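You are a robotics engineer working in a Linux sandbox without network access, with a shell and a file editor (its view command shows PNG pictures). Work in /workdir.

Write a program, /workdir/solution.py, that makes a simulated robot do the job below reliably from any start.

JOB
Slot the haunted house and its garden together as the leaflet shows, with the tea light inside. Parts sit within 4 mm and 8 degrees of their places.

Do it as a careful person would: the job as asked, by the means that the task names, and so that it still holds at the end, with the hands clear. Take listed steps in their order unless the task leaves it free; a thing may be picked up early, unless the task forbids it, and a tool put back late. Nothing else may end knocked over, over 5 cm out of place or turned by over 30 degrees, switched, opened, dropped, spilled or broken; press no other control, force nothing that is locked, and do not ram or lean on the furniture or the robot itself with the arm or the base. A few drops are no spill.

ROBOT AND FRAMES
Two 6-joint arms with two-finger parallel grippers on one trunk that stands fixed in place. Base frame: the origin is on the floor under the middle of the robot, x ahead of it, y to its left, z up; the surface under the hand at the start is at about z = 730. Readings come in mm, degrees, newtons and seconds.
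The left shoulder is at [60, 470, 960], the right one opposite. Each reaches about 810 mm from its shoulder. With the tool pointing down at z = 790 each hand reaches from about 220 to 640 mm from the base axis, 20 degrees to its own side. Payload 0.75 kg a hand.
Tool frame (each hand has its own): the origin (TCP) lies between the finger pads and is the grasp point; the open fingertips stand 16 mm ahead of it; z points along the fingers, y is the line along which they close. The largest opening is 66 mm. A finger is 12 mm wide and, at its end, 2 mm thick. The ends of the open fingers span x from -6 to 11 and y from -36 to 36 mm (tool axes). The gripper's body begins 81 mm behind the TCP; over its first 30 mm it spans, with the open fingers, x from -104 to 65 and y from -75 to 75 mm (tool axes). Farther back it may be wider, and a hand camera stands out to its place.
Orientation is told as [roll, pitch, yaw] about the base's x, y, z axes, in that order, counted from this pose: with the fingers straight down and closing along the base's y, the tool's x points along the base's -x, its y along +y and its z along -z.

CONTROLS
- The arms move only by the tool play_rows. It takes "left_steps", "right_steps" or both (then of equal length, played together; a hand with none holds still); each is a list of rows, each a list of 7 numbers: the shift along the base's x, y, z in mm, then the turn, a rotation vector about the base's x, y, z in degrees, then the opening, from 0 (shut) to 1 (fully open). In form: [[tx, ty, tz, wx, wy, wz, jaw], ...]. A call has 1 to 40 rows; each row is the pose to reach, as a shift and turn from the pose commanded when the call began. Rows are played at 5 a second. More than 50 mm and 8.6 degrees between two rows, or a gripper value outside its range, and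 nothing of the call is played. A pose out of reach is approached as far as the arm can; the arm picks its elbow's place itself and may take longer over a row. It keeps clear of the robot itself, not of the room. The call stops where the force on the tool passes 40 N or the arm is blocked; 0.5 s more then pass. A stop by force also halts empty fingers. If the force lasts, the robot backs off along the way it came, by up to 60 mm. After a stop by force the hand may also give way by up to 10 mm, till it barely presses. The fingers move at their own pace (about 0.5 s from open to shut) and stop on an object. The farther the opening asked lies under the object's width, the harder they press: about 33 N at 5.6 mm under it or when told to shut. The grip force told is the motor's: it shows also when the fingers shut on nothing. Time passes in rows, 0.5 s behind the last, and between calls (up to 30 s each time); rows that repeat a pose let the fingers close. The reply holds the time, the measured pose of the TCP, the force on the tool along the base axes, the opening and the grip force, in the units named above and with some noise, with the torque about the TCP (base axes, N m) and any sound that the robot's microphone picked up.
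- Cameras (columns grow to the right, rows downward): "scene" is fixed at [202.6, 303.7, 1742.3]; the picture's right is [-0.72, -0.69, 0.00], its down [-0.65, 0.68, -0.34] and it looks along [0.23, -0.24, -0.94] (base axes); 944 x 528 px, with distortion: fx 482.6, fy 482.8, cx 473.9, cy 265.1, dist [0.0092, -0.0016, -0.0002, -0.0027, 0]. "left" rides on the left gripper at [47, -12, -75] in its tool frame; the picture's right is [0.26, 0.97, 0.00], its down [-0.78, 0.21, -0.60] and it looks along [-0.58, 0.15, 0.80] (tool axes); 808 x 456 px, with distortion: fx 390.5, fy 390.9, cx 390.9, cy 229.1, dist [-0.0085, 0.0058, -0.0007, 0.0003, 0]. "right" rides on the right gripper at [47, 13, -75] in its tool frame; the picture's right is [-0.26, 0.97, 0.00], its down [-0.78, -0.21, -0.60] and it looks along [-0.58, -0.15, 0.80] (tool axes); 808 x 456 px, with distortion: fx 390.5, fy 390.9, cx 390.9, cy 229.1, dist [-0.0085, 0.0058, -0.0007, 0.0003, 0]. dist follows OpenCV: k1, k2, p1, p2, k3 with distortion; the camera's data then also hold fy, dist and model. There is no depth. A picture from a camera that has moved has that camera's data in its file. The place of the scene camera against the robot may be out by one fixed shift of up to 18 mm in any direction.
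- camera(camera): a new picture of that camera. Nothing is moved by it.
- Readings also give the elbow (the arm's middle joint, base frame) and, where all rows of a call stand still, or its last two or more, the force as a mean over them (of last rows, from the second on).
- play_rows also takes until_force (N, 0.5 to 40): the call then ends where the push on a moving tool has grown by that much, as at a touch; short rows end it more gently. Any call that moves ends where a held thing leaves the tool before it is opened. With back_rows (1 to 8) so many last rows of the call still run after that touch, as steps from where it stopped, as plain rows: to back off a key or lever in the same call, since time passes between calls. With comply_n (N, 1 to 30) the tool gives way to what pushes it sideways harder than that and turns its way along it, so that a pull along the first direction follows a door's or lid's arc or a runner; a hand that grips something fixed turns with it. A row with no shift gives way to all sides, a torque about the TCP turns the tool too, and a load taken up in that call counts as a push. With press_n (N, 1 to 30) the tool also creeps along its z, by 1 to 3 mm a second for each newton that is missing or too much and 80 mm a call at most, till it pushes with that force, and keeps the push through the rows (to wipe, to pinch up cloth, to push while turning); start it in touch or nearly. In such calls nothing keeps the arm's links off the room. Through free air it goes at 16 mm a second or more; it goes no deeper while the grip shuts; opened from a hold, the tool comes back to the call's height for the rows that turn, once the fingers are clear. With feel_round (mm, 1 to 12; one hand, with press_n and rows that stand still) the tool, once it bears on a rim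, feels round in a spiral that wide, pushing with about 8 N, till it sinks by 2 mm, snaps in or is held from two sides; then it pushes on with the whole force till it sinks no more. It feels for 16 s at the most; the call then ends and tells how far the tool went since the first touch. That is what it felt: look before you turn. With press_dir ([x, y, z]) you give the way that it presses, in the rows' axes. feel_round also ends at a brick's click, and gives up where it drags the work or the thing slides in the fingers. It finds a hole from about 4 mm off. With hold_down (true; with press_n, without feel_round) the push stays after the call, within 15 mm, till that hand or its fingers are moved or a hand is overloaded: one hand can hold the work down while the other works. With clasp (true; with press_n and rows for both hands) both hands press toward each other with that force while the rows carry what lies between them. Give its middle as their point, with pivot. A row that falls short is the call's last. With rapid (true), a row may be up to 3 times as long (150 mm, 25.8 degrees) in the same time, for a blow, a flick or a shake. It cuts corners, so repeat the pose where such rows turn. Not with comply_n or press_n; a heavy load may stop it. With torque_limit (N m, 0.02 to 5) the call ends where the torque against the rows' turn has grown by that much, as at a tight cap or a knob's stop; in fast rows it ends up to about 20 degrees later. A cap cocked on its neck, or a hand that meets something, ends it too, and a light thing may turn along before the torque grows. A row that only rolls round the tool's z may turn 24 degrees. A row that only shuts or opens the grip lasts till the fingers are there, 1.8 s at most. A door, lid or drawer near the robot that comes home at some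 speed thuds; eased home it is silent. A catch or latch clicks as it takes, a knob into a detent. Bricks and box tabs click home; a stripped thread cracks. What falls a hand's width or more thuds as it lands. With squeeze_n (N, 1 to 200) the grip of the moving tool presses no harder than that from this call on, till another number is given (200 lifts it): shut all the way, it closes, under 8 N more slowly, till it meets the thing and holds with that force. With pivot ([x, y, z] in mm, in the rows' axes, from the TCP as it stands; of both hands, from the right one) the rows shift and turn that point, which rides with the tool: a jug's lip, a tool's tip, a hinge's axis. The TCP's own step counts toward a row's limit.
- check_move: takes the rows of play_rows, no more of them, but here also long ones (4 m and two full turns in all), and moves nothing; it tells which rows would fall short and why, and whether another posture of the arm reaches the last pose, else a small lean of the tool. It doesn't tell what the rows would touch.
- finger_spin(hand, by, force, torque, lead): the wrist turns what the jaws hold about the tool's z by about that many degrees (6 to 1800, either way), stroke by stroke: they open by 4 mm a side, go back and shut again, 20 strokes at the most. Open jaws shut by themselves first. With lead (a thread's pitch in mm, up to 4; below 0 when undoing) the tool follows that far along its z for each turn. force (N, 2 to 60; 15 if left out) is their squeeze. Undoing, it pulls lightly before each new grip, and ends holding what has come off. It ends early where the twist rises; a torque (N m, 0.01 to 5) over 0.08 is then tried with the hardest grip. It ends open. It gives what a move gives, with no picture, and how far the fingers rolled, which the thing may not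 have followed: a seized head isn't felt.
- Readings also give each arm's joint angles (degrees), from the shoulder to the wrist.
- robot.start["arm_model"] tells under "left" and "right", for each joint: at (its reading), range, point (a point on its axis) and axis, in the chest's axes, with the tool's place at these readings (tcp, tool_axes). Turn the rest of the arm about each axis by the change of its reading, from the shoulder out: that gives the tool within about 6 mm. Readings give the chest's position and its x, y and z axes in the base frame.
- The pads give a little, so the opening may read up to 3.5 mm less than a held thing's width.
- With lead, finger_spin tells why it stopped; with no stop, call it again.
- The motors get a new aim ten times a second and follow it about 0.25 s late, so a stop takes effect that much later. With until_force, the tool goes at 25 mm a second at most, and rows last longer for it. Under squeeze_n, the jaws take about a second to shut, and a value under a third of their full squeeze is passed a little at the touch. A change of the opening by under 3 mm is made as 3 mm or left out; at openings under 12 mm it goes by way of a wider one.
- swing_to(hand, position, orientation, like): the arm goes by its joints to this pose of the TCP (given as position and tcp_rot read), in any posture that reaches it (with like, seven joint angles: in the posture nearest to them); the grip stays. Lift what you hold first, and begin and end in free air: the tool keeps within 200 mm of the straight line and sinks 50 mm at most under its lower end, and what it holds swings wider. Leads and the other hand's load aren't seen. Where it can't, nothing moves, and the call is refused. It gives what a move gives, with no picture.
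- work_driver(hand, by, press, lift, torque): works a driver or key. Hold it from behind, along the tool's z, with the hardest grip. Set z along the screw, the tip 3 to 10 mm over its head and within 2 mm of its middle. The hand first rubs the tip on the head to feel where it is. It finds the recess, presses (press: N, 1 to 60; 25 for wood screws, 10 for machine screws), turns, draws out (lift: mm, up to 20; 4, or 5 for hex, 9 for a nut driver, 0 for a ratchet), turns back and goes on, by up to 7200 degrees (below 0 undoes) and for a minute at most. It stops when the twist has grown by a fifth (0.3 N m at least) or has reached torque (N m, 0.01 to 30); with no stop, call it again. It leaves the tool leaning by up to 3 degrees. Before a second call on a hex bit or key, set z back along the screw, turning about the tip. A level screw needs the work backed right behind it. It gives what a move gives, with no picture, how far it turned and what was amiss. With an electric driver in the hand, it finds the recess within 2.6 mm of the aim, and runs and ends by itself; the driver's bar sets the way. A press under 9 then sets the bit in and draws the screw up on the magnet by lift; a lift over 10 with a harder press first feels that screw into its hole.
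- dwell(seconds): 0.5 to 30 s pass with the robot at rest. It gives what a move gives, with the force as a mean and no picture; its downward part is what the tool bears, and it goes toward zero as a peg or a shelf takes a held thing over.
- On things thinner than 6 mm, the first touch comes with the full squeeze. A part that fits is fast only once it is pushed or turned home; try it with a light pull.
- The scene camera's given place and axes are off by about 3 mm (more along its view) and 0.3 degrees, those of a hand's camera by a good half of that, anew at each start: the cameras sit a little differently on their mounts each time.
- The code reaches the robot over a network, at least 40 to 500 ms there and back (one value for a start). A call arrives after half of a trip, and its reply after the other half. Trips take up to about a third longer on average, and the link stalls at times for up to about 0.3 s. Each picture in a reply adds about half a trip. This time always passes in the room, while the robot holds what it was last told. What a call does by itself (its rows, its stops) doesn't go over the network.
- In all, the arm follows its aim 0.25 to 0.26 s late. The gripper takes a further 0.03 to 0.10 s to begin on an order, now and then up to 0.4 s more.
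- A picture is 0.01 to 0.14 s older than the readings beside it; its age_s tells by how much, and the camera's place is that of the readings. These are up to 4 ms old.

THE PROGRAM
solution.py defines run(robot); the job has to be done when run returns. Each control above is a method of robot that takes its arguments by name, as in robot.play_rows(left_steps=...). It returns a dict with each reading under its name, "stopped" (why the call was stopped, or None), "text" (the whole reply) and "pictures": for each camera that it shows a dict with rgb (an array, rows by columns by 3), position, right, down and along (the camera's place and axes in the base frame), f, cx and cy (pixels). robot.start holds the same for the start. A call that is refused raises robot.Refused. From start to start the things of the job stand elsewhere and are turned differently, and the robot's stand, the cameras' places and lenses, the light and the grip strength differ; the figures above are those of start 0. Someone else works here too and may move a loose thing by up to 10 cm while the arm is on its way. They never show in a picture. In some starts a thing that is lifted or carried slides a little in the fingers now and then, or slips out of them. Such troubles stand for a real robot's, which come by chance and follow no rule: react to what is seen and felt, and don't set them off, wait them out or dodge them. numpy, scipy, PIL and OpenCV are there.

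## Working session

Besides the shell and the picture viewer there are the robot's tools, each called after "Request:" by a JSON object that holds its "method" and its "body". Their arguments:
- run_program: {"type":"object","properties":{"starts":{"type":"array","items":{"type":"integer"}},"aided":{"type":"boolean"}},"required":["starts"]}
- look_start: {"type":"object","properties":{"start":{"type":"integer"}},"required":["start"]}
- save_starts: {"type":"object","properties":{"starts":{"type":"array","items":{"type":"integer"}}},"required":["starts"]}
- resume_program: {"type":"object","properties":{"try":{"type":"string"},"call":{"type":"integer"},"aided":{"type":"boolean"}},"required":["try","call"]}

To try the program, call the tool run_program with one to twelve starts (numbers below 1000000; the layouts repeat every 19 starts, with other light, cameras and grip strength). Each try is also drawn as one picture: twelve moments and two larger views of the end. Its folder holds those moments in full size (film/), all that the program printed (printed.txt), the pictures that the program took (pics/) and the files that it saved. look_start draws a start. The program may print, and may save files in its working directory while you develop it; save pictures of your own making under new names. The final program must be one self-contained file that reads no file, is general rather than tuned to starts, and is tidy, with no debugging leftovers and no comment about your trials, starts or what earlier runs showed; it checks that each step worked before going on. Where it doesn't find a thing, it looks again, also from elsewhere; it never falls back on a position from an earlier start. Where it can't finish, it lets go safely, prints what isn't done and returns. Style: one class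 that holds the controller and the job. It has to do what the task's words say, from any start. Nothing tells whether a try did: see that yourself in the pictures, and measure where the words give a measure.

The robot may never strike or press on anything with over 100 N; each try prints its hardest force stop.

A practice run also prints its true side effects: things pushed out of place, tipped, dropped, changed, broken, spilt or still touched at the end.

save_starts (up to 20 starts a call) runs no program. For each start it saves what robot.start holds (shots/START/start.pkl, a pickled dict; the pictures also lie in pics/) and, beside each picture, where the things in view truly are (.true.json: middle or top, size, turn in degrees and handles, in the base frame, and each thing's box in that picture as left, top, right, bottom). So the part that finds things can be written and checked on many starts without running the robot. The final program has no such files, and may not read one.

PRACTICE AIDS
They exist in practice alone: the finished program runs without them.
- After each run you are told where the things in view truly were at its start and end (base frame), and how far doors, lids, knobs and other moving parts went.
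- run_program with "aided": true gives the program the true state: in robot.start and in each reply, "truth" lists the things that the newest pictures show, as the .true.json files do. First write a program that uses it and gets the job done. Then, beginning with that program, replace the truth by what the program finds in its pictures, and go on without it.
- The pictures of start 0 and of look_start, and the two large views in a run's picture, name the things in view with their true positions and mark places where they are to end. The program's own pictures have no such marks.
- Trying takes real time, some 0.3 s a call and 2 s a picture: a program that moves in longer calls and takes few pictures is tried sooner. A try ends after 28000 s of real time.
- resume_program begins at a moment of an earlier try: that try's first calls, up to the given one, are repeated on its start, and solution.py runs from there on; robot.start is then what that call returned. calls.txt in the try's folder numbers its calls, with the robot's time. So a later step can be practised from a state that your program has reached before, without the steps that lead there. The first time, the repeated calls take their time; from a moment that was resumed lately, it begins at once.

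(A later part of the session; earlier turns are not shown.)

```bash
cd /workdir && cat src/a_geom.py src/b_arm.py
```

```text
"""Slots a card haunted house and its garden together, as its leaflet shows.

Lengths are in mm and angles in degrees. Every thing, hand and camera is a
frame in one tree. Edge models of the things are fitted to the pictures of the
hand cameras, which places the things and calibrates the arms. One hand sets a
part while the other watches; a part that no single arm can both fetch and set
changes hands on its way.
"""
import functools
import itertools
from types import SimpleNamespace as Record

import cv2
import numpy as np
from scipy.optimize import least_squares
from scipy.spatial import ConvexHull
from scipy.spatial.transform import Rotation

# ------------------------------------------------------------------ geometry

X, Y, Z = np.eye(3)


def length(vectors):
    return np.linalg.norm(vectors, axis=-1)


def unit(vectors):
    return np.asarray(vectors, float) / length(vectors)[..., None]


def shift(offset):
    """The pose, or poses, for a shift."""
    pose = np.tile(np.eye(4), np.shape(offset)[:-1] + (1, 1))
    pose[..., :3, 3] = offset
    return pose


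def turn(axis, degrees):
    """The pose, or poses, for a turn about a unit axis."""
    x, y, z = axis
    cross = np.array([[0, -z, y, 0], [z, 0, -x, 0], [-y, x, 0, 0], [0, 0, 0, 0]])
    angle = np.radians(degrees)[..., None, None]
    return np.eye(4) + np.sin(angle) * cross + (1 - np.cos(angle)) * (cross @ cross)


def moved(step):
    """The pose for a shift and a rotation vector."""
    pose = shift(step[:3])
    pose[:3, :3] = cv2.Rodrigues(np.radians(np.asarray(step[3:], float)))[0]
    return pose


def step_of(pose):
    """The shift and the rotation vector of a pose, or of poses."""
    spin = Rotation.from_matrix(pose[..., :3, :3]).as_rotvec(degrees=True)
    return np.concatenate([pose[..., :3, 3], spin], axis=-1)


inverse = np.linalg.inv


def carry(pose, points):
    """Points of a frame, or of frames, in the parent frame."""
    turned = np.asarray(points, float) @ np.swapaxes(pose[..., :3, :3], -1, -2)
    return turned + (pose[:3, 3] if pose.ndim == 2 else pose[..., None, :3, 3])


def from_axes(x, y, z, origin=(0, 0, 0)):
    left, _, right = np.linalg.svd(np.array([x, y, z], float).T)
    pose = shift(origin)
    pose[:3, :3] = left @ right
    return pose


def about(point, pose):
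    """The same turn, made about a point."""
    return shift(point) @ pose @ shift(-np.asarray(point, float))


def between(start, end, shares):
    """Poses on the straight way from one pose to another."""
    step = step_of(inverse(start) @ end)
    return np.array([start @ moved(step * share) for share in shares])


def grid(*axes):
    return np.stack(np.meshgrid(*axes, indexing="ij"), axis=-1).reshape(-1, len(axes))


def heading(vectors):
    return np.degrees(np.arctan2(vectors[..., 1], vectors[..., 0]))


def angle_between(a, b):
    return np.degrees(np.arccos(np.clip((unit(a) * unit(b)).sum(-1), -1, 1)))


def frame(name, parent=None, local=np.eye(4), **details):
    return Record(identity=object(), name=name, parent=parent, local=local, **details)


def world(node):
    return node.local if node.parent is None else world(node.parent) @ node.local


def root_of(node):
    return node if node.parent is None else root_of(node.parent)


def rides_on(node, other):
    return node is not None and (node is other or rides_on(node.parent, other))


def attach(node, parent):
    """Hangs a frame under another one, or under none, without moving it."""
    pose = world(node)
    node.parent = parent
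    node.local = pose if parent is None else inverse(world(parent)) @ pose


# ---------------------------------------------------------------------- arms

MIRROR = {"left": -1, "right": 1}
TOOL_DOWN = np.diag([-1.0, 1.0, -1.0, 1.0])
UPPER_ARM, FOREARM, WRIST_TO_TOOL = np.array([59.55, 0, 300]), 300.0, 199.8
JOINT_LOW = np.array([-100, -90, 24, -165, 14, -168])
JOINT_HIGH = np.array([120, 66, 165, 165, 118, 168])
# (joint that carries it, kg, place in that joint's frame)
MASSES = [(1, 0.8, (39, 0, 195)), (2, 0.75, (0, 0, 165)), (5, 0.75, (-20, 0, 95))]
SAG, LOAD_STICTION = np.array([[0, 0.15, 0.18, 0.4, 0, 0], [0, 0.1, 0.12, 0, 0, 0]])
STICTION = np.array([0.1, 0.15, 0.15, 0.22, 0.3, 0.2])
FULL_OPENING, FINGERTIP = 66.0, 16.0


def shoulder(side):
    return np.array([60.0, -470.0 * MIRROR[side], 960.0])


def joint_axes(side):
    roll = MIRROR[side] * Z
    return roll, Y, Y, roll, Y, roll


def joint_frames(side, joints):
    offsets = shoulder(side), 0 * Z, UPPER_ARM, FOREARM * Z, 0 * Z, 0 * Z
    frames, pose = [], np.eye(4)
    for offset, axis, angle in zip(offsets, joint_axes(side), np.moveaxis(joints, -1, 0)):
        pose = pose @ shift(offset) @ turn(axis, angle)
        frames.append(pose)
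    return frames


def tool_pose(side, joints):
    return joint_frames(side, joints)[-1] @ shift(WRIST_TO_TOOL * Z)


def joints_for(side, poses):
    """The joint angles for tool poses, elbow up; NaN where out of reach."""
    wrist = poses[..., :3, 3] - WRIST_TO_TOOL * poses[..., :3, 2] - shoulder(side)
    span, upper = length(wrist), length(UPPER_ARM)
    crook = np.degrees(np.arctan2(UPPER_ARM[0], UPPER_ARM[2]))
    with np.errstate(invalid="ignore"):
        bend = np.arccos((span ** 2 - upper ** 2 - FOREARM ** 2) / (2 * upper * FOREARM))
        rise = np.arccos((span ** 2 + upper ** 2 - FOREARM ** 2) / (2 * upper * span))
    waist, elbow = heading(wrist), np.degrees(bend) + crook
    lift = angle_between(wrist, Z) - np.degrees(rise) - crook
    rest = turn(Y, -lift - elbow) @ turn(Z, -waist) @ poses
    twist, pitch = heading(rest[..., :3, 2]), angle_between(rest[..., :3, 2], Z)
    roll = heading(rest[..., 2, :2] * (-1, 1))
    sign = MIRROR[side]
    return np.stack([sign * waist, lift, elbow, sign * twist, pitch, sign * roll], axis=-1)


def joint_room(joints):
    """How far the joints are from their nearest limit; below zero beyond it."""
    room = np.minimum(joints - JOINT_LOW, JOINT_HIGH - joints).min(-1)
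    short_of_forearm = 95 + 1.2 * np.maximum(0, 150 - np.abs(joints[..., 5])) - joints[..., 4]
    return np.nan_to_num(np.minimum(room, short_of_forearm), nan=-99.0)


def strain(joints):
    """A cost for postures near the limits; infinite beyond them."""
    room = joint_room(joints)
    return np.where(room > 0, (np.maximum(0, 24 - room) / 14) ** 2, np.inf)


def gravity_loads(side, joints):
    """The torque of the arm's own weight on each joint, in N m."""
    frames = joint_frames(side, joints)
    loads = np.zeros(np.shape(joints))
    for carrier, mass, place in MASSES:
        centre = frames[carrier][..., :3, :] @ (*place, 1)
        for j, axis in enumerate(joint_axes(side)[:carrier + 1]):
            lever, hinge = centre - frames[j][..., :3, 3], frames[j][..., :3, :3] @ axis
            moment = lever[..., 0] * hinge[..., 1] - lever[..., 1] * hinge[..., 0]
            loads[..., j] += 0.00981 * mass * moment
    return loads


def joint_errors(side, calibration, joints):
    """How far the links stand from the motors' readings: offsets, and flex under load."""
    return calibration[:6] + calibration[6:12] * gravity_loads(side, joints)


def joint_lag(side, joints, ways):
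    """How far the soft joints rest from their command after moving the given ways (-1 to 1)."""
    loads = gravity_loads(side, joints)
    return SAG * loads - ways * (STICTION + LOAD_STICTION * np.abs(loads))


def read_pose(reply, side):
    pose = shift(reply[side + "_position"])
    pose[:3, :3] = Rotation.from_euler("xyz", reply[side + "_tcp_rot"], degrees=True).as_matrix()
    return pose @ TOOL_DOWN


def picture_pose(picture):
    return from_axes(picture["right"], picture["down"], picture["along"], picture["position"])
```

```bash
cd /workdir && cat src/c_shapes.py
```

```text
# -------------------------------------------------------------------- shapes

ANY = (np.nan,) * 3
GREEN, EARTH, STONE = (120, 161, 114), (150, 112, 78), (200, 185, 164)
RIM, SLOT, WOOD, GRAIN = (215, 205, 180), (50, 42, 34), (186, 145, 104), (145, 110, 80)
PURPLE, YELLOW, INK, WHITE = (135, 96, 140), (217, 162, 55), (54, 45, 42), (215, 197, 178)
GREY, ASH, ORANGE, VIOLET = (130, 120, 116), (135, 125, 120), (200, 90, 40), (90, 55, 90)
BLACK, BROWN, SLATE, BRICK = (52, 43, 38), (112, 71, 42), (60, 52, 60), (138, 70, 57)
BOARD = (175, 155, 135)
CARD, TAB, SLAB = 3.0, 9.0, 12.0


def sides_of(corners):
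    return zip(corners, np.roll(corners, -1, axis=0))


def normal_of(corners):
    return unit(np.cross(corners, np.roll(corners, -1, axis=0)).sum(0))


def rectangle(u, v, half_u, half_v):
    return [(u + a * half_u, v + b * half_v) for a, b in ((-1, -1), (1, -1), (1, 1), (-1, 1))]


def arc(u, v, radius_u, radius_v, first, last, count):
    angles = np.radians(np.linspace(first, last, count))
    return list(zip(u + radius_u * np.cos(angles), v + radius_v * np.sin(angles)))


def oval(u, v, radius_u, radius_v, count=20):
    swell = 1 + (np.pi / count) ** 2 / 3
    return arc(u, v, radius_u * swell, radius_v * swell, 0, 360 - 360 / count, count)


def flipped(outline):
    return [(-u, v) for u, v in outline[::-1]]


def mirrored(half):
    """A whole outline from its right half, which runs upward."""
    return half + [point for point in flipped(half) if abs(point[0]) > 1e-6]


def level(outline, z):
    return np.array([(u, v, z) for u, v in outline])


def prism(outline, low, high, colour, rim_colour):
    """Faces as (corners, colour); corners run anticlockwise as seen from outside."""
    walls = [(np.array([(*a, low), (*b, low), (*b, high), (*a, high)]), rim_colour)
             for a, b in sides_of(outline)]
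    return [(level(outline, high), colour), (level(outline[::-1], low), colour)] + walls


def spaced(a, b, pitch):
    count = max(1, round(length(b - a) / pitch))
    return a + np.outer((np.arange(count) + 0.5) / count, b - a)


def face_points(corners, pitch):
    """Points along the rim of a face and over its inside."""
    normal, along = normal_of(corners), unit(corners[1] - corners[0])
    plane = from_axes(along, np.cross(normal, along), normal, corners[0])
    flat = carry(inverse(plane), corners)[:, :2].astype(np.float32)
    grid = itertools.product(*(np.arange(a, b, pitch) for a, b in zip(flat.min(0), flat.max(0))))
    inside = [(u, v, 0) for u, v in grid if cv2.pointPolygonTest(flat, (u, v), True) > pitch / 2]
    rim = [spaced(a, b, pitch) for a, b in sides_of(corners)]
    return np.vstack([corners, *rim, carry(plane, np.reshape(inside, (-1, 3)))])


def thinned(points, pitch):
    return points[np.unique(np.round(points / pitch), axis=0, return_index=True)[1]]


def hull_planes(corners):
    return np.unique(ConvexHull(corners).equations.round(5), axis=0)


def extent(points):
    middle = (points.min(0) + points.max(0)) / 2
    return dict(middle=middle, radius=length(points - middle).max())


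def shape(faces, prints=(), blocks=(), sheet=None):
    """The model of a thing: its edges with the colours on both sides, and its bulk.

    A print is (corners, colour, colour around it). Blocks are the convex pieces
    that hide what lies behind them; a card has a sheet in their stead.
    """
    def beside(a, b, corners, colour):
        normal = normal_of(corners)
        return np.r_[normal, colour, np.abs((corners - a) @ np.cross(normal, unit(b - a))).max()]

    lines = [(a, b, beside(a, b, corners, colour), beside(a, b, corners, ground))
             for corners, colour, ground in prints for a, b in sides_of(corners)]
    rims = {tuple(np.r_[a, b].round(2)): beside(a, b, corners, colour)
            for corners, colour in faces for a, b in sides_of(corners)}
    for ends, left in rims.items():
        back = ends[3:] + ends[:3]
        if back not in rims or ends < back:
            right = rims.get(back, np.r_[left[:3], ANY, 99])
            lines.append((np.array(ends[:3]), np.array(ends[3:]), left, right))
    rows = np.array([np.r_[point, unit(b - a), left, right]
                     for a, b, left, right in lines for point in spaced(a, b, 2.5)])
    both = rows[:, 6:].reshape(-1, 2, 7)
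    cloud = thinned(np.vstack([face_points(corners, 10.0) for corners, _ in faces]), 6.0)
    return Record(points=rows[:, :3], along=rows[:, 3:6], normals=both[..., :3],
                  colours=both[..., 3:6], breadths=both[..., 6], cloud=cloud, padding=2.0,
                  sheet=sheet, blocks=[hull_planes(block) for block in blocks], **extent(rows[:, :3]))


def corners_of(faces):
    return np.vstack([corners for corners, _ in faces])


def on_sheet(sheet, u, v):
    """How far points of a card's plane lie inside its outline; below zero outside."""
    place = np.nan_to_num([v, u]) * 2 + 250
    within = np.clip(place, 0, 499)
    return sheet[tuple(within.astype(int))] - np.abs(place - within).max(0) / 2


def card(half, colour, prints=(), holes=()):
    """A card printed alike on both faces: x across, y through, z up from its seat."""
    outline, upright = mirrored(half), turn(X, 90)
    filled = np.zeros((500, 500), np.uint8)
    for value, polygon in [(1, outline)] + [(0, hole) for hole in holes]:
        cv2.fillPoly(filled, [np.round(np.array(polygon) * 2 + 249.5).astype(int)], value)
    inside, outside = (cv2.distanceTransform(m, cv2.DIST_L2, 5) for m in (filled, 1 - filled))
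    faces = [(carry(upright, corners), paint)
             for corners, paint in prism(outline, -CARD / 2, CARD / 2, colour, BOARD)]
    marks = [(carry(turn(Z, back) @ upright, level(polygon, CARD / 2)), paint, ground)
             for polygon, paint, ground in prints for back in (0, 180)]
    return shape(faces, marks, sheet=(inside - outside) / 2)


def pair(polygon, colour, ground):
    return [(polygon, colour, ground), (flipped(polygon), colour, ground)]


def tab(half_width, middle=0.0):
    right = [(half_width - 1.5, -TAB), (half_width, 1.5 - TAB), (half_width, 0)]
    return [(middle + u, v) for u, v in (flipped(right) + right if middle else right)]


def gable_wall(opening, frame_around, windows):
    half = tab(9, 24) + [(54, 0), (54, 46), (45.8, 46), (43.8, 44), (43.8, 30), (40.2, 30),
                         (40.2, 70), (0, 115)]
    prints = [(oval(0, 82, 9.6, 9.6), YELLOW, ANY), (opening, ANY, INK),
              (frame_around, INK, PURPLE)]
    return card(half, PURPLE, prints + windows, [opening])


def slit(depth):
    return [(0, depth), (1.8, depth), (1.8, 2), (3.8, 0)]


def cards():
    picket = [(8.6, 24), (0, 33)]
    gaps = [mark for u in (8.6, 25.8) for v, half in ((2.4, 2.3), (12.35, 3.35))
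            for mark in pair(rectangle(u, v, 2.2, half), INK, WHITE)]
    boughs = [(19.5, 0), (10.5, 10.3), (9.7, 38), (26, 44.5), (38, 61), (20, 54), (30.5, 72),
              (31.5, 91), (13, 66), (14.7, 86), (8, 102)]
    grin = [(0, 6.4), (7.2, 7.4), (13.2, 14.3), (7, 11.9), (5, 13.8), (2.7, 11.3)]
    return {
        "door wall": gable_wall(mirrored([(10, 0), (10, 26), (0, 36)]),
                                mirrored([(12.4, 0), (12.4, 27), (0, 39.3)]),
                                pair(rectangle(24, 50, 7, 9), YELLOW, ANY)),
        "window wall": gable_wall(rectangle(0, 34, 13, 13), rectangle(0, 34, 15.5, 15.5), []),
        "side wall": card([(30.2, 0), (32.2, 2), (32.2, 30), (35.8, 30), (35.8, 2), (37.8, 0),
                           (47, 0), (47, 63)], PURPLE,
                          pair(rectangle(14, 36, 7.2, 10.3), YELLOW, ANY)),
        "bat": card(tab(5.5) + [(8.5, 0), (6, 10), (14, 14), (21, 11), (28.7, 15.8), (24, 30),
                              (7, 22), (5, 33), (0, 28)], VIOLET),
        "black tree": card(tab(14) + boughs + [(u, 102 - v) for u, v in slit(54)[::-1]], BLACK),
        "brown tree": card(slit(48) + boughs, BROWN),
        "gravestone": card(tab(10) + [(16, 0)] + arc(0, 27, 16, 16, 0, 90, 7), GREY,
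                           [(rectangle(0, v, half, 0.7), INK, GREY)
                            for v, half in ((11.3, 10), (15.7, 8), (20.1, 10))]),
        "pumpkin": card(tab(7) + arc(0, 15, 23, 18.4, -54, 82, 11) + [(2.5, 41)], ORANGE,
                        pair([(2.7, 19), (12, 19), (7.5, 25.8)], INK, ORANGE)
                        + [(mirrored(grin), INK, ORANGE)]),
        "ghost": card(tab(12.5) + [(19, 0), (15, 25), (22, 34.3), (14, 35.3)]
                      + arc(0, 44, 14, 14, 0, 90, 7), WHITE,
                      pair(oval(5, 46.2, 2.35, 3.45, 10), INK, WHITE)
                      + [(oval(0, 36.3, 2.9, 4, 10), INK, WHITE)]),
        "fence": card(tab(25) + [(43, 0)] + [(u + step, v) for step in (34.4, 17.2, 0)
                                             for u, v in picket], WHITE, gaps),
    }


def slab(half_u, half_v, colour, rim_colour, prints=()):
    faces = prism(rectangle(0, 0, half_u, half_v), -SLAB, 0, colour, rim_colour)
    return shape(faces, prints, [corners_of(faces)])


def garden():
    """The base: x along it, y from its fences to its house, z up from its top."""
    slots = [(u, v, 9.5) for u in (-39, 9) for v in (4, 72)] + [
        (98, 52, 14.5), (-118, -38, 13), (-62, -38, 7.5), (56, -38, 10.5), (116, -38, 10.5),
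        (-95, -82, 25.5), (84, -82, 25.5)]
    prints = [(rectangle(-15, 38, 42, 34), EARTH, GREEN), (oval(-15, 38, 18.8, 18.8), ANY, EARTH),
              (rectangle(-116, 50, 20.25, 20.25), RIM, GREEN),
              (rectangle(-116, 50, 18.5, 18.5), (80, 68, 55), RIM)]
    for u, v, half in slots:
        prints += [(rectangle(u, v, half, 1.8), SLOT, RIM),
                   (rectangle(u, v, half + 1.7, 3.55), RIM, GREEN)]
    prints += [(oval(-19 + 8 * (k % 2), -10 - 16 * k, 15, 6.5), STONE, GREEN) for k in range(6)]
    return slab(150, 100, GREEN, ANY, [(level(p, 0), a, b) for p, a, b in prints])


def tea_light():
    body = prism(oval(0, 0, 18, 18, 24), 0, 16.5, WHITE, ANY)
    flame = prism(oval(0, 0, 3.5, 3.5, 6), 16.5, 35, ANY, ANY)
    return shape(body + flame, blocks=[corners_of(body), corners_of(flame)])


def roof():
    """x across the ridge, z up from the eaves."""
    section = [(51.9, 0), (54.1, 2.3), (0, 64.3), (0, 59.5)]
    panel = [(carry(turn(X, 90), corners), colour)
             for corners, colour in prism(section, -47.8, 47.8, BOARD, SLATE)]
    del panel[4]
    other = [(carry(turn(Z, 180), corners), colour) for corners, colour in panel]
    chimney = prism(rectangle(0, 0, 10, 10), 53, 84.4, BRICK, BRICK)
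    return shape(panel + other + chimney, [(level(rectangle(0, 0, 6, 1.8), 84.4), SLOT, BRICK)],
                 [corners_of(piece) for piece in (panel, other, chimney)])


def tower():
    faces = prism(rectangle(0, 0, 18, 18), 0, 114, WHITE, ASH)
    faces[1] = faces[1][0], ANY
    windows = [(carry(turn(Z, yaw) @ turn(X, 90), level(rectangle(0, v, 4.8, 8.8), 18)), YELLOW, ANY)
               for v in (45, 88) for yaw in range(0, 360, 90)]
    socket = level(rectangle(0, 0, 15, 15), 114), ANY, WHITE
    return shape(faces, windows + [socket], [corners_of(faces)])


def cap():
    """z up from its seat on the tower."""
    plate = prism(rectangle(0, 0, 22.2, 22.2), 0, 12.4, SLATE, SLATE)
    spire = [(np.array([a, b, (0, 0, 63)]), ORANGE)
             for a, b in sides_of(level(rectangle(0, 0, 20.25, 20.25), 12.4))]
    plug = prism(rectangle(0, 0, 14.5, 14.5), -10, 0, ANY, ANY)
    return shape(plate + spire + plug, blocks=[corners_of(piece) for piece in (plate, spire, plug)])


def leaflet():
    """It leans back along x from its lower edge."""
    page = carry(turn(Y, 30), [(0, 210, 0), (0, -210, 0), (0, -210, 297), (0, 210, 297)])
    return shape([(page, WHITE)], blocks=[np.vstack([page, page * (1, 1, 0)])])


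def box(low, high):
    return np.array(list(itertools.product(*zip(low, high))), float)


def bulk(blocks, pitches):
    """The model of a piece of the robot: convex blocks, and padded points all over them."""
    clouds = [thinned(np.vstack([face_points(block[corners], pitch)
                                 for corners in ConvexHull(block).simplices]), pitch)
              for block, pitch in zip(blocks, pitches)]
    cloud = np.vstack(clouds)
    return Record(blocks=[hull_planes(block) for block in blocks], sheet=None, cloud=cloud,
                  padding=np.repeat(0.3 * np.array(pitches), [len(c) for c in clouds]),
                  **extent(cloud))


@functools.cache
def gripper(side, opening):
    sections = [(16, -4, 9, 2.5), (0, -10, 13, 10), (-22, -20, 22, 20), (-68, -29, 30, 30)]
    finger = np.array([(x, opening / 2 + y, z) for z, low, high, thick in sections
                       for x in (low, high) for y in (0, thick)])
    pieces = [part * (1, sign, 1) for part in (finger[:8], finger[4:]) for sign in (1, -1)]
    lens = 12.5 * MIRROR[side]
    pieces += [box((-38, -77, -100), (32, 77, -66)), box((30, lens - 12, -88), (65, lens + 12, -68)),
               box((-135, -26, -132), (-38, 26, -95)), box((-32, -36, -232), (32, 36, -100))]
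    return bulk(pieces, (4, 4, 9, 9, 16, 12, 16, 20))


FOREARM_BULK = bulk([box((-38, -42, -40), (38, 42, FOREARM))], (35,))
```

```bash
cd /workdir && cat src/d_vision.py src/e_space.py
```

```text
# -------------------------------------------------------------------- vision

TILE = 90.0
TONE_AXES = np.array([[0.7, 6.5, 0], [0.7, -6.5, -4.5], [0.7, 0, 4.5]], np.float32)


def tone(rgb):
    """Colour in units in which light and shade count for little."""
    return np.log(np.asarray(rgb, np.float32) + 22) @ TONE_AXES


def likeness(a, b):
    gap = a - b
    return np.nan_to_num((1 + np.einsum("...k,...k", gap, gap) / 4) ** -2)


def lit(colours, rise):
    """The tones of faces whose normals point upward by that share."""
    return tone(colours * np.interp(rise, (-1, 0, 1), (0.42, 0.6, 1.0))[..., None])


def make_view(picture, pose, gain, robot_bodies):
    """A picture with its camera's frame, and with the blocks of the robot in that frame."""
    lens = np.array([[picture["f"], 0, picture["cx"]], [0, picture["fy"], picture["cy"]], Z])
    plain = cv2.undistort(np.asarray(picture["rgb"]), lens, np.array(picture["dist"], float))
    rgb = cv2.GaussianBlur(plain.astype(np.float32), (0, 0), 0.6) / np.float32(gain)
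    return frame("view", None, pose, lens=lens, rgb=rgb, tones=tone(rgb),
                 size=np.array(rgb.shape[1::-1]), screens=screens_for(pose, robot_bodies))


def screens_for(pose, robot_bodies):
    screens = [planes @ inverse(world(body)) @ pose
               for body in robot_bodies for planes in body.shape.blocks]
    return [planes for planes in screens if planes[:, 3].max() > 2]


def pixels(view, points):
    seen = carry(inverse(world(view)), points)
    depth = np.maximum(seen[..., 2:], 1e-3)
    return seen[..., :2] / depth * np.diag(view.lens)[:2] + view.lens[:2, 2]


def in_frame(view, spots, border=4):
    return ((spots > border) & (spots < view.size - border)).all(-1)


def behind_block(eye, points, planes, margin):
    """Whether the lines from the eye to the points pass through a convex block."""
    start = planes[:, :3] @ eye + planes[:, 3] - margin
    end = points @ planes[:, :3].T + planes[:, 3] - margin
    with np.errstate(all="ignore"):
        share = start / (start - end)
    entry = np.where((start > 0) & (end <= 0), share, 0).max(1)
    leave = np.where((start <= 0) & (end > 0), share, 1).min(1)
    return (entry < leave) & ~((start > 0) & (end > 0)).any(1)


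def behind_sheet(eye, points, sheet, margin):
    hidden = np.zeros(len(points), bool)
    for face in (-CARD / 2, CARD / 2):
        with np.errstate(all="ignore"):
            share = (face - eye[1]) / (points[:, 1] - eye[1])
            hit = eye + share[:, None] * (points - eye)
        short = (share > 0) & ((1 - share) * length(points - eye) > 0.6)
        hidden |= short & (on_sheet(sheet, hit[:, 0], hit[:, 2]) > -margin)
    return hidden


def hidden_by_things(eye, points, things, own=None):
    hidden, rays = np.zeros(len(points), bool), unit(points - eye)
    for thing in things:
        pose, model = world(thing), thing.shape
        to_middle = carry(pose, model.middle) - eye
        near = (rays @ to_middle) ** 2 > to_middle @ to_middle - (model.radius + 2) ** 2
        near &= ~hidden
        if near.any():
            back, margin = inverse(pose), -0.3 if thing is own else 0.7
            ends = carry(back, eye), carry(back, points[near])
            for planes in model.blocks:
                hidden[near] |= behind_block(*ends, planes, margin)
            if model.sheet is not None:
                hidden[near] |= behind_sheet(*ends, model.sheet, margin)
    return hidden


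def hidden_by_robot(view, points):
    seen, hidden = carry(inverse(world(view)), points), np.zeros(len(points), bool)
    for planes in view.screens:
        hidden |= behind_block(0 * Z, seen, planes, 0.5)
    return hidden


def expected_edges(view, thing, things):
    """The edge points of a thing that a view should show, with the tones on both sides."""
    model, pose, camera = thing.shape, world(thing), world(view)
    points, focal = carry(pose, model.points), view.lens[0, 0]
    to_eye = carry(inverse(pose), camera[:3, 3]) - model.points
    distance = length(to_eye)
    facing = np.einsum("nsk,nk->ns", model.normals, to_eye) / distance[:, None]
    wide = (facing > 0.06) & (facing * model.breadths * focal / distance[:, None] > 2.2)
    tones = np.where(wide[..., None], lit(model.colours, model.normals @ pose[2, :3]), np.nan)
    spots = pixels(view, points)
    along = pixels(view, carry(pose, model.points + model.along)) - spots
    stretch = length(along)
    keep = np.flatnonzero(
        ~np.isnan(tones).all((1, 2)) & (likeness(tones[:, 0], tones[:, 1]) < 0.7)
        & (stretch * distance / focal > 0.25) & in_frame(view, spots))
    keep = keep[~hidden_by_robot(view, points[keep])]
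    keep = keep[~hidden_by_things(camera[:3, 3], points[keep], things, thing)]
    return Record(view=view, thing=thing, points=model.points[keep], spots=spots[keep],
                  across=along[keep, ::-1] * (-1, 1) / stretch[keep, None],
                  tones=tones[keep].astype(np.float32), weight=np.minimum(1, stretch[keep]))


def sample(image, spots):
    spots = spots.astype(np.float32)
    return cv2.remap(image, spots[..., 0], spots[..., 1], cv2.INTER_LINEAR,
                     borderMode=cv2.BORDER_REPLICATE)


def contrast(tones, before, after):
    """How much better the tones on the two sides of an edge fit than they would if swapped."""
    left, right = tones[..., 0, :], tones[..., 1, :]
    known = np.maximum(1, (~np.isnan(tones[..., 0])).sum(-1))
    return (likeness(before, left) - likeness(after, left)
            + likeness(after, right) - likeness(before, right)) / known


def match_edges(edges, reach):
    """Seeks each edge point across its edge, up to so many pixels off."""
    offsets = np.arange(-reach - 1.5, reach + 1.6, 0.5)
    rgb = sample(edges.view.rgb, edges.spots[:, None] + edges.across[:, None] * offsets[:, None])
    tones, offsets = tone(rgb), offsets[3:-3]
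    slope = length(rgb[:, 4:-2] - rgb[:, 2:-4])
    peak = np.zeros(slope.shape, bool)
    peak[:, 1:-1] = (slope[:, 1:-1] >= slope[:, :-2]) & (slope[:, 1:-1] > slope[:, 2:])
    score = peak * (slope > 3) * contrast(edges.tones[:, None], tones[:, :-6], tones[:, 6:])
    best = np.clip((score * (1 - 0.3 * (offsets / reach) ** 2)).argmax(1), 1, len(offsets) - 2)
    rows = np.arange(len(best))
    before, top, after = (slope[rows, best + k] for k in (-1, 0, 1))
    fine = np.clip(0.25 * (before - after) / (before - 2 * top + after - 1e-6), -0.5, 0.5)
    edges.found = edges.spots + edges.across * (offsets[best] + fine)[:, None]
    edges.matched = score[rows, best] > 0.12


def evenly(count, most):
    return np.linspace(0, count - 1, min(most, count)).astype(int)


def edge_scores(view, spots, across, tones, gap):
    """How well edges fit at each of several sets of spots."""
    before, after = (sample(view.tones, spots + side * gap * across) for side in (-1, 1))
    return (contrast(tones, before, after) * in_frame(view, spots)).mean(-1)


def best_offset(view, edge_sets, reach):
    """The shift in the picture at which the expected edges fit best."""
    spots, across, tones = (np.concatenate([getattr(edges, key) for edges in edge_sets])
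                            for key in ("spots", "across", "tones"))
    best, pitch, some = np.zeros(2), max(1.0, reach / 12), evenly(len(spots), 200)
    for span, step in ((reach, pitch), (pitch, 1.0))[:1 + (pitch > 1)]:
        offsets = best + grid(*[np.arange(-span, span + 0.1, step)] * 2)
        scores = edge_scores(view, spots[some] + offsets[:, None], across[some], tones[some],
                             1 + step / 2)
        best = offsets[scores.argmax()]
    return best


def edge_equations(edges, nodes):
    """How far each edge point misses, and how steps of the free frames would move it."""
    view, camera = edges.view, world(edges.view)
    points = carry(world(edges.thing), edges.points)
    seen = carry(inverse(camera), points)
    edges.miss = ((edges.found - pixels(view, points)) * edges.across).sum(1)
    across = edges.across * np.diag(view.lens)[:2]
    pull = np.c_[across, -(across * seen[:, :2]).sum(1) / seen[:, 2]] / seen[:, 2:]
    slopes = np.zeros((len(points), len(nodes), 6))
    for k, node in enumerate(nodes):
        sign = rides_on(edges.thing, node) - rides_on(view, node)
        if sign:
            pose = world(node)
            local = pull @ camera[:3, :3].T @ pose[:3, :3]
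            lever = np.radians(np.cross(carry(inverse(pose), points), local))
            slopes[:, k] = sign * np.c_[local, lever]
    return slopes.reshape(len(points), -1)


def fit(views, targets, things, free, search=0, reaches=(6, 4, 2.5, 2)):
    """Moves the free frames until the targets' edges lie on those in the views.

    free lists (frame, how far it may be out along and about its own axes).
    """
    nodes, starts = [node for node, _ in free], [node.local for node, _ in free]
    prior = np.concatenate([doubt for _, doubt in free]).astype(float) ** -2
    for stage, reach in enumerate(reaches):
        edge_sets = []
        for view in views:
            shown = [expected_edges(view, thing, things) for thing in targets]
            shown = [edges for edges in shown if len(edges.spots)]
            for _, group in itertools.groupby(shown, lambda edges: id(root_of(edges.thing))):
                group = list(group)
                wide = search and not stage and sum(len(edges.spots) for edges in group) > 25
                offset = best_offset(view, group, search) if wide else 0
                for edges in group:
                    edges.spots = edges.spots + offset
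                    match_edges(edges, reach)
            edge_sets += shown
        for repeat in range(4):
            scale = search if search and not stage and not repeat else max(0.5, reach / 4)
            gone = [step_of(inverse(start) @ node.local) for start, node in zip(starts, nodes)]
            information, pull = np.diag(prior), -prior * np.concatenate(gone)
            for edges in edge_sets:
                slopes = edge_equations(edges, nodes)
                weight = edges.matched * edges.weight / (1 + (edges.miss / scale) ** 2)
                information += slopes.T @ (slopes * weight[:, None])
                pull += slopes.T @ (weight * edges.miss)
            for node, step in zip(nodes, np.linalg.solve(information, pull).reshape(-1, 6)):
                node.local = node.local @ moved(step)
    return Record(edges=edge_sets, information=information)


def agreement(result, thing, view=None):
    """How many of a thing's expected edge points a fit found, and their share."""
    hits = [edges.matched & (np.abs(edges.miss) < 1.1) for edges in result.edges
            if edges.thing is thing and (view is None or edges.view is view)]
    count = sum(int(hit.sum()) for hit in hits)
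    return count, count / max(1, sum(map(len, hits)))


def rating_of(result, thing):
    """From 0 to 1: how surely a fit of one thing has found it, and pinned it both ways."""
    count, share = agreement(result, thing)
    flat = world(thing)[:2, :3]
    pinned = np.linalg.eigvalsh(flat @ result.information[:3, :3] @ flat.T).min()
    return share * min(1, count / 55, pinned / 10)


def foreseen_doubt(view, targets, things, free):
    """How unsure the first free frame would be after a fit to a view, in mm."""
    information = np.diag(np.concatenate([doubt for _, doubt in free]).astype(float) ** -2)
    for thing in targets:
        edges = expected_edges(view, thing, things)
        if len(edges.spots):
            edges.found = edges.spots
            slopes = edge_equations(edges, [node for node, _ in free])
            information += slopes.T @ (slopes * edges.weight[:, None])
    return np.sqrt(np.diag(inverse(information))[:6] @ (1, 1, 1, 0.4, 0.4, 0.4))


def sightings(view, thing, things, tiles, attitudes, key):
    """The likeliest pose of a thing on each tile and in each attitude, with its score."""
    model, found = thing.shape, []
    pitch = max(3.0, model.radius / 25)
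    shifts = grid(*[np.arange(-TILE / 2, TILE / 2 + 1, pitch)] * 2, [0])
    if key is not None:
        keyed = np.maximum(*(likeness(view.tones, lit(np.array(key), rise)) for rise in (0, 1))) > 0.5
    for tile in tiles:
        middle = tile + carry(attitudes[0], model.middle)
        spot, scale = pixels(view, middle), view.lens[0, 0] / length(middle - world(view)[:3, 3])
        if not in_frame(view, spot, -scale * TILE / 3):
            continue
        if key is not None:
            low, high = (np.clip(spot + side * scale * TILE * 0.7, 0, view.size).astype(int)
                         for side in (-1, 1))
            if keyed[low[1]:high[1], low[0]:high[0]].sum() < (scale * model.radius / 9) ** 2:
                continue
        vacant = np.ones(len(shifts), bool)
        for other in things:
            vacant &= distance_to(other.shape, carry(inverse(world(other)), middle + shifts)) > 5
        for attitude in attitudes if vacant.any() else ():
            thing.local = shift(tile) @ attitude
            edges = expected_edges(view, thing, things + [thing])
            if len(edges.spots) > 20:
                some = evenly(len(edges.spots), 60)
                spots = pixels(view, carry(thing.local, edges.points[some]) + shifts[vacant, None])
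                scores = edge_scores(view, spots, edges.across[some], edges.tones[some],
                                     0.5 + 0.7 * pitch * scale)
                found.append((scores.max() * np.sqrt(edges.weight.sum()),
                              shift(shifts[vacant][scores.argmax()]) @ thing.local))
    return sorted(found, key=lambda sighting: -sighting[0])


# ---------------------------------------------------------- parts and grasps

ROOMY = 60.0


def distance_to(model, points):
    """About how far points of a model's frame lie outside it."""
    points = points.astype(np.float32)
    gaps = [functools.reduce(np.maximum, (points @ plane[:3] + plane[3]
                                          for plane in planes.astype(np.float32)))
            for planes in model.blocks]
    if model.sheet is not None:
        beside = -on_sheet(model.sheet, points[..., 0], points[..., 2])
        gaps.append(np.hypot(np.maximum(np.abs(points[..., 1]) - CARD / 2, 0), np.maximum(beside, 0)))
    return functools.reduce(np.minimum, gaps)


def gaps_between(model, poses, obstacles, enough=ROOMY):
    """For each pose of a model, its distance from the nearest obstacle, up to enough."""
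    gaps = np.full(len(poses), float(enough))
    for obstacle in obstacles:
        relative = inverse(world(obstacle)) @ poses
        middles = carry(relative, model.middle[None])[:, 0]
        near = np.flatnonzero((distance_to(obstacle.shape, middles) < model.radius + gaps) & (gaps > 0))
        for chunk in np.array_split(near, 1 + len(near) // 100) if len(near) else ():
            found = distance_to(obstacle.shape, carry(relative[chunk], model.cloud)) - model.padding
            gaps[chunk] = np.minimum(gaps[chunk], found.min(-1))
    return gaps


def grasps_at(points, yaws, bite):
    """Tool poses all round closing axes that pass through points; the tips reach bite beyond."""
    approach = turn(Y, np.arange(0, 360, 15)) @ TOOL_DOWN @ shift((-2.5, 0, bite - FINGERTIP))
    axes = shift(np.array(points, float))[:, None] @ turn(Z, np.array(yaws, float))
    return (axes[:, :, None] @ approach).reshape(-1, 4, 4)


def card_grasps(model):
    """The grasps by a card's faces that have enough of it between the pads, and their costs."""
    pitch = max(5.0, model.radius / 7)
    points = grid(np.arange(-10, 11) * pitch, [0], np.arange(-4, 115, pitch))
    grasps = grasps_at(points[on_sheet(model.sheet, points[:, 0], points[:, 2]) > 1], [0], 8)

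    def covered(across, along):
        spots = carry(grasps, grid(across, [0], along))
        return (on_sheet(model.sheet, spots[..., 0], spots[..., 2]) > 0).mean(1)

    pads = covered((-2.5, 2.5, 7.5), (-6, -1, 4, 9, 14))
    good = (pads > 0.55) & (covered((-2.5, 2.5, 7.5), (8, 13)) > 0.8) & (covered([2.5], [-26, -34]) == 0)
    centres = carry(grasps, [(2.5, 0, 6)])[:, 0]
    costs = 2 * (1 - pads) + length(centres - model.middle) / 80 + np.abs(centres[:, 0]) / 25
    return grasps[good], costs[good]


def kind(model, turns, width, grasps, costs, key=None):
    """What parts of one kind share. It looks alike after each of so many turns about its z."""
    opening = min(FULL_OPENING, round(width + 16))
    body = [frame("part", shape=model)]
    free = np.min([gaps_between(gripper(side, opening), grasps, body, 8) for side in MIRROR], axis=0) > 5
    return Record(shape=model, turns=turn(Z, np.arange(turns) * 360 / turns), width=width, key=key,
                  opening=opening, grasps=grasps[free], costs=(costs + np.zeros(len(grasps)))[free])


def kinds():
    def stacked(heights, yaws=(0,), bite=6):
        return grasps_at([(0, 0, z) for z in heights], yaws, bite)

    found = {name: kind(model, 2, CARD, *card_grasps(model)) for name, model in cards().items()}
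    found["tea light"] = kind(tea_light(), 24, 36, stacked((10, 12, 14), bite=5),
                              np.repeat((0, 0.3, 1), 24))
    found["roof"] = kind(roof(), 2, 20, stacked((74, 78), (0, 90), 8), 0, BRICK)
    found["tower"] = kind(tower(), 4, 36, stacked(range(20, 105, 12), bite=9), 0, YELLOW)
    found["cap"] = kind(cap(), 4, 44.4, stacked((6, 8)), 0, ORANGE)
    return found


def step(name, on, place, yaw, depth):
    """A part, what it is set on, its place there, and how far it slides into that place."""
    return Record(name=name, on=on, place=shift(place) @ turn(Z, yaw), depth=depth)


LEAFLET = [
    step("tea light", "base", (-15, 38, -3), 0, 3),
    step("door wall", "base", (-15, 4, 0), 0, TAB),
    step("window wall", "base", (-15, 72, 0), 0, TAB),
    step("side wall", "base", (-57, 38, 0), 90, 46),
    step("side wall", "base", (27, 38, 0), 90, 46),
    step("roof", "base", (-15, 38, 55.5), 0, 12),
    step("bat", "roof", (0, 0, 84.4), 0, TAB),
    step("tower", "base", (-116, 50, -9), 0, 9),
    step("cap", "tower", (0, 0, 114), 0, 10),
    step("black tree", "base", (98, 52, 0), 0, TAB),
    step("brown tree", "black tree", (0, 0, 0), 90, 102),
    step("gravestone", "base", (56, -38, 0), 0, TAB),
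    step("gravestone", "base", (116, -38, 0), 0, TAB),
    step("pumpkin", "base", (-62, -38, 0), 0, TAB),
    step("ghost", "base", (-118, -38, 0), 0, TAB),
    step("fence", "base", (-95, -82, 0), 0, TAB),
    step("fence", "base", (84, -82, 0), 0, TAB),
]
```

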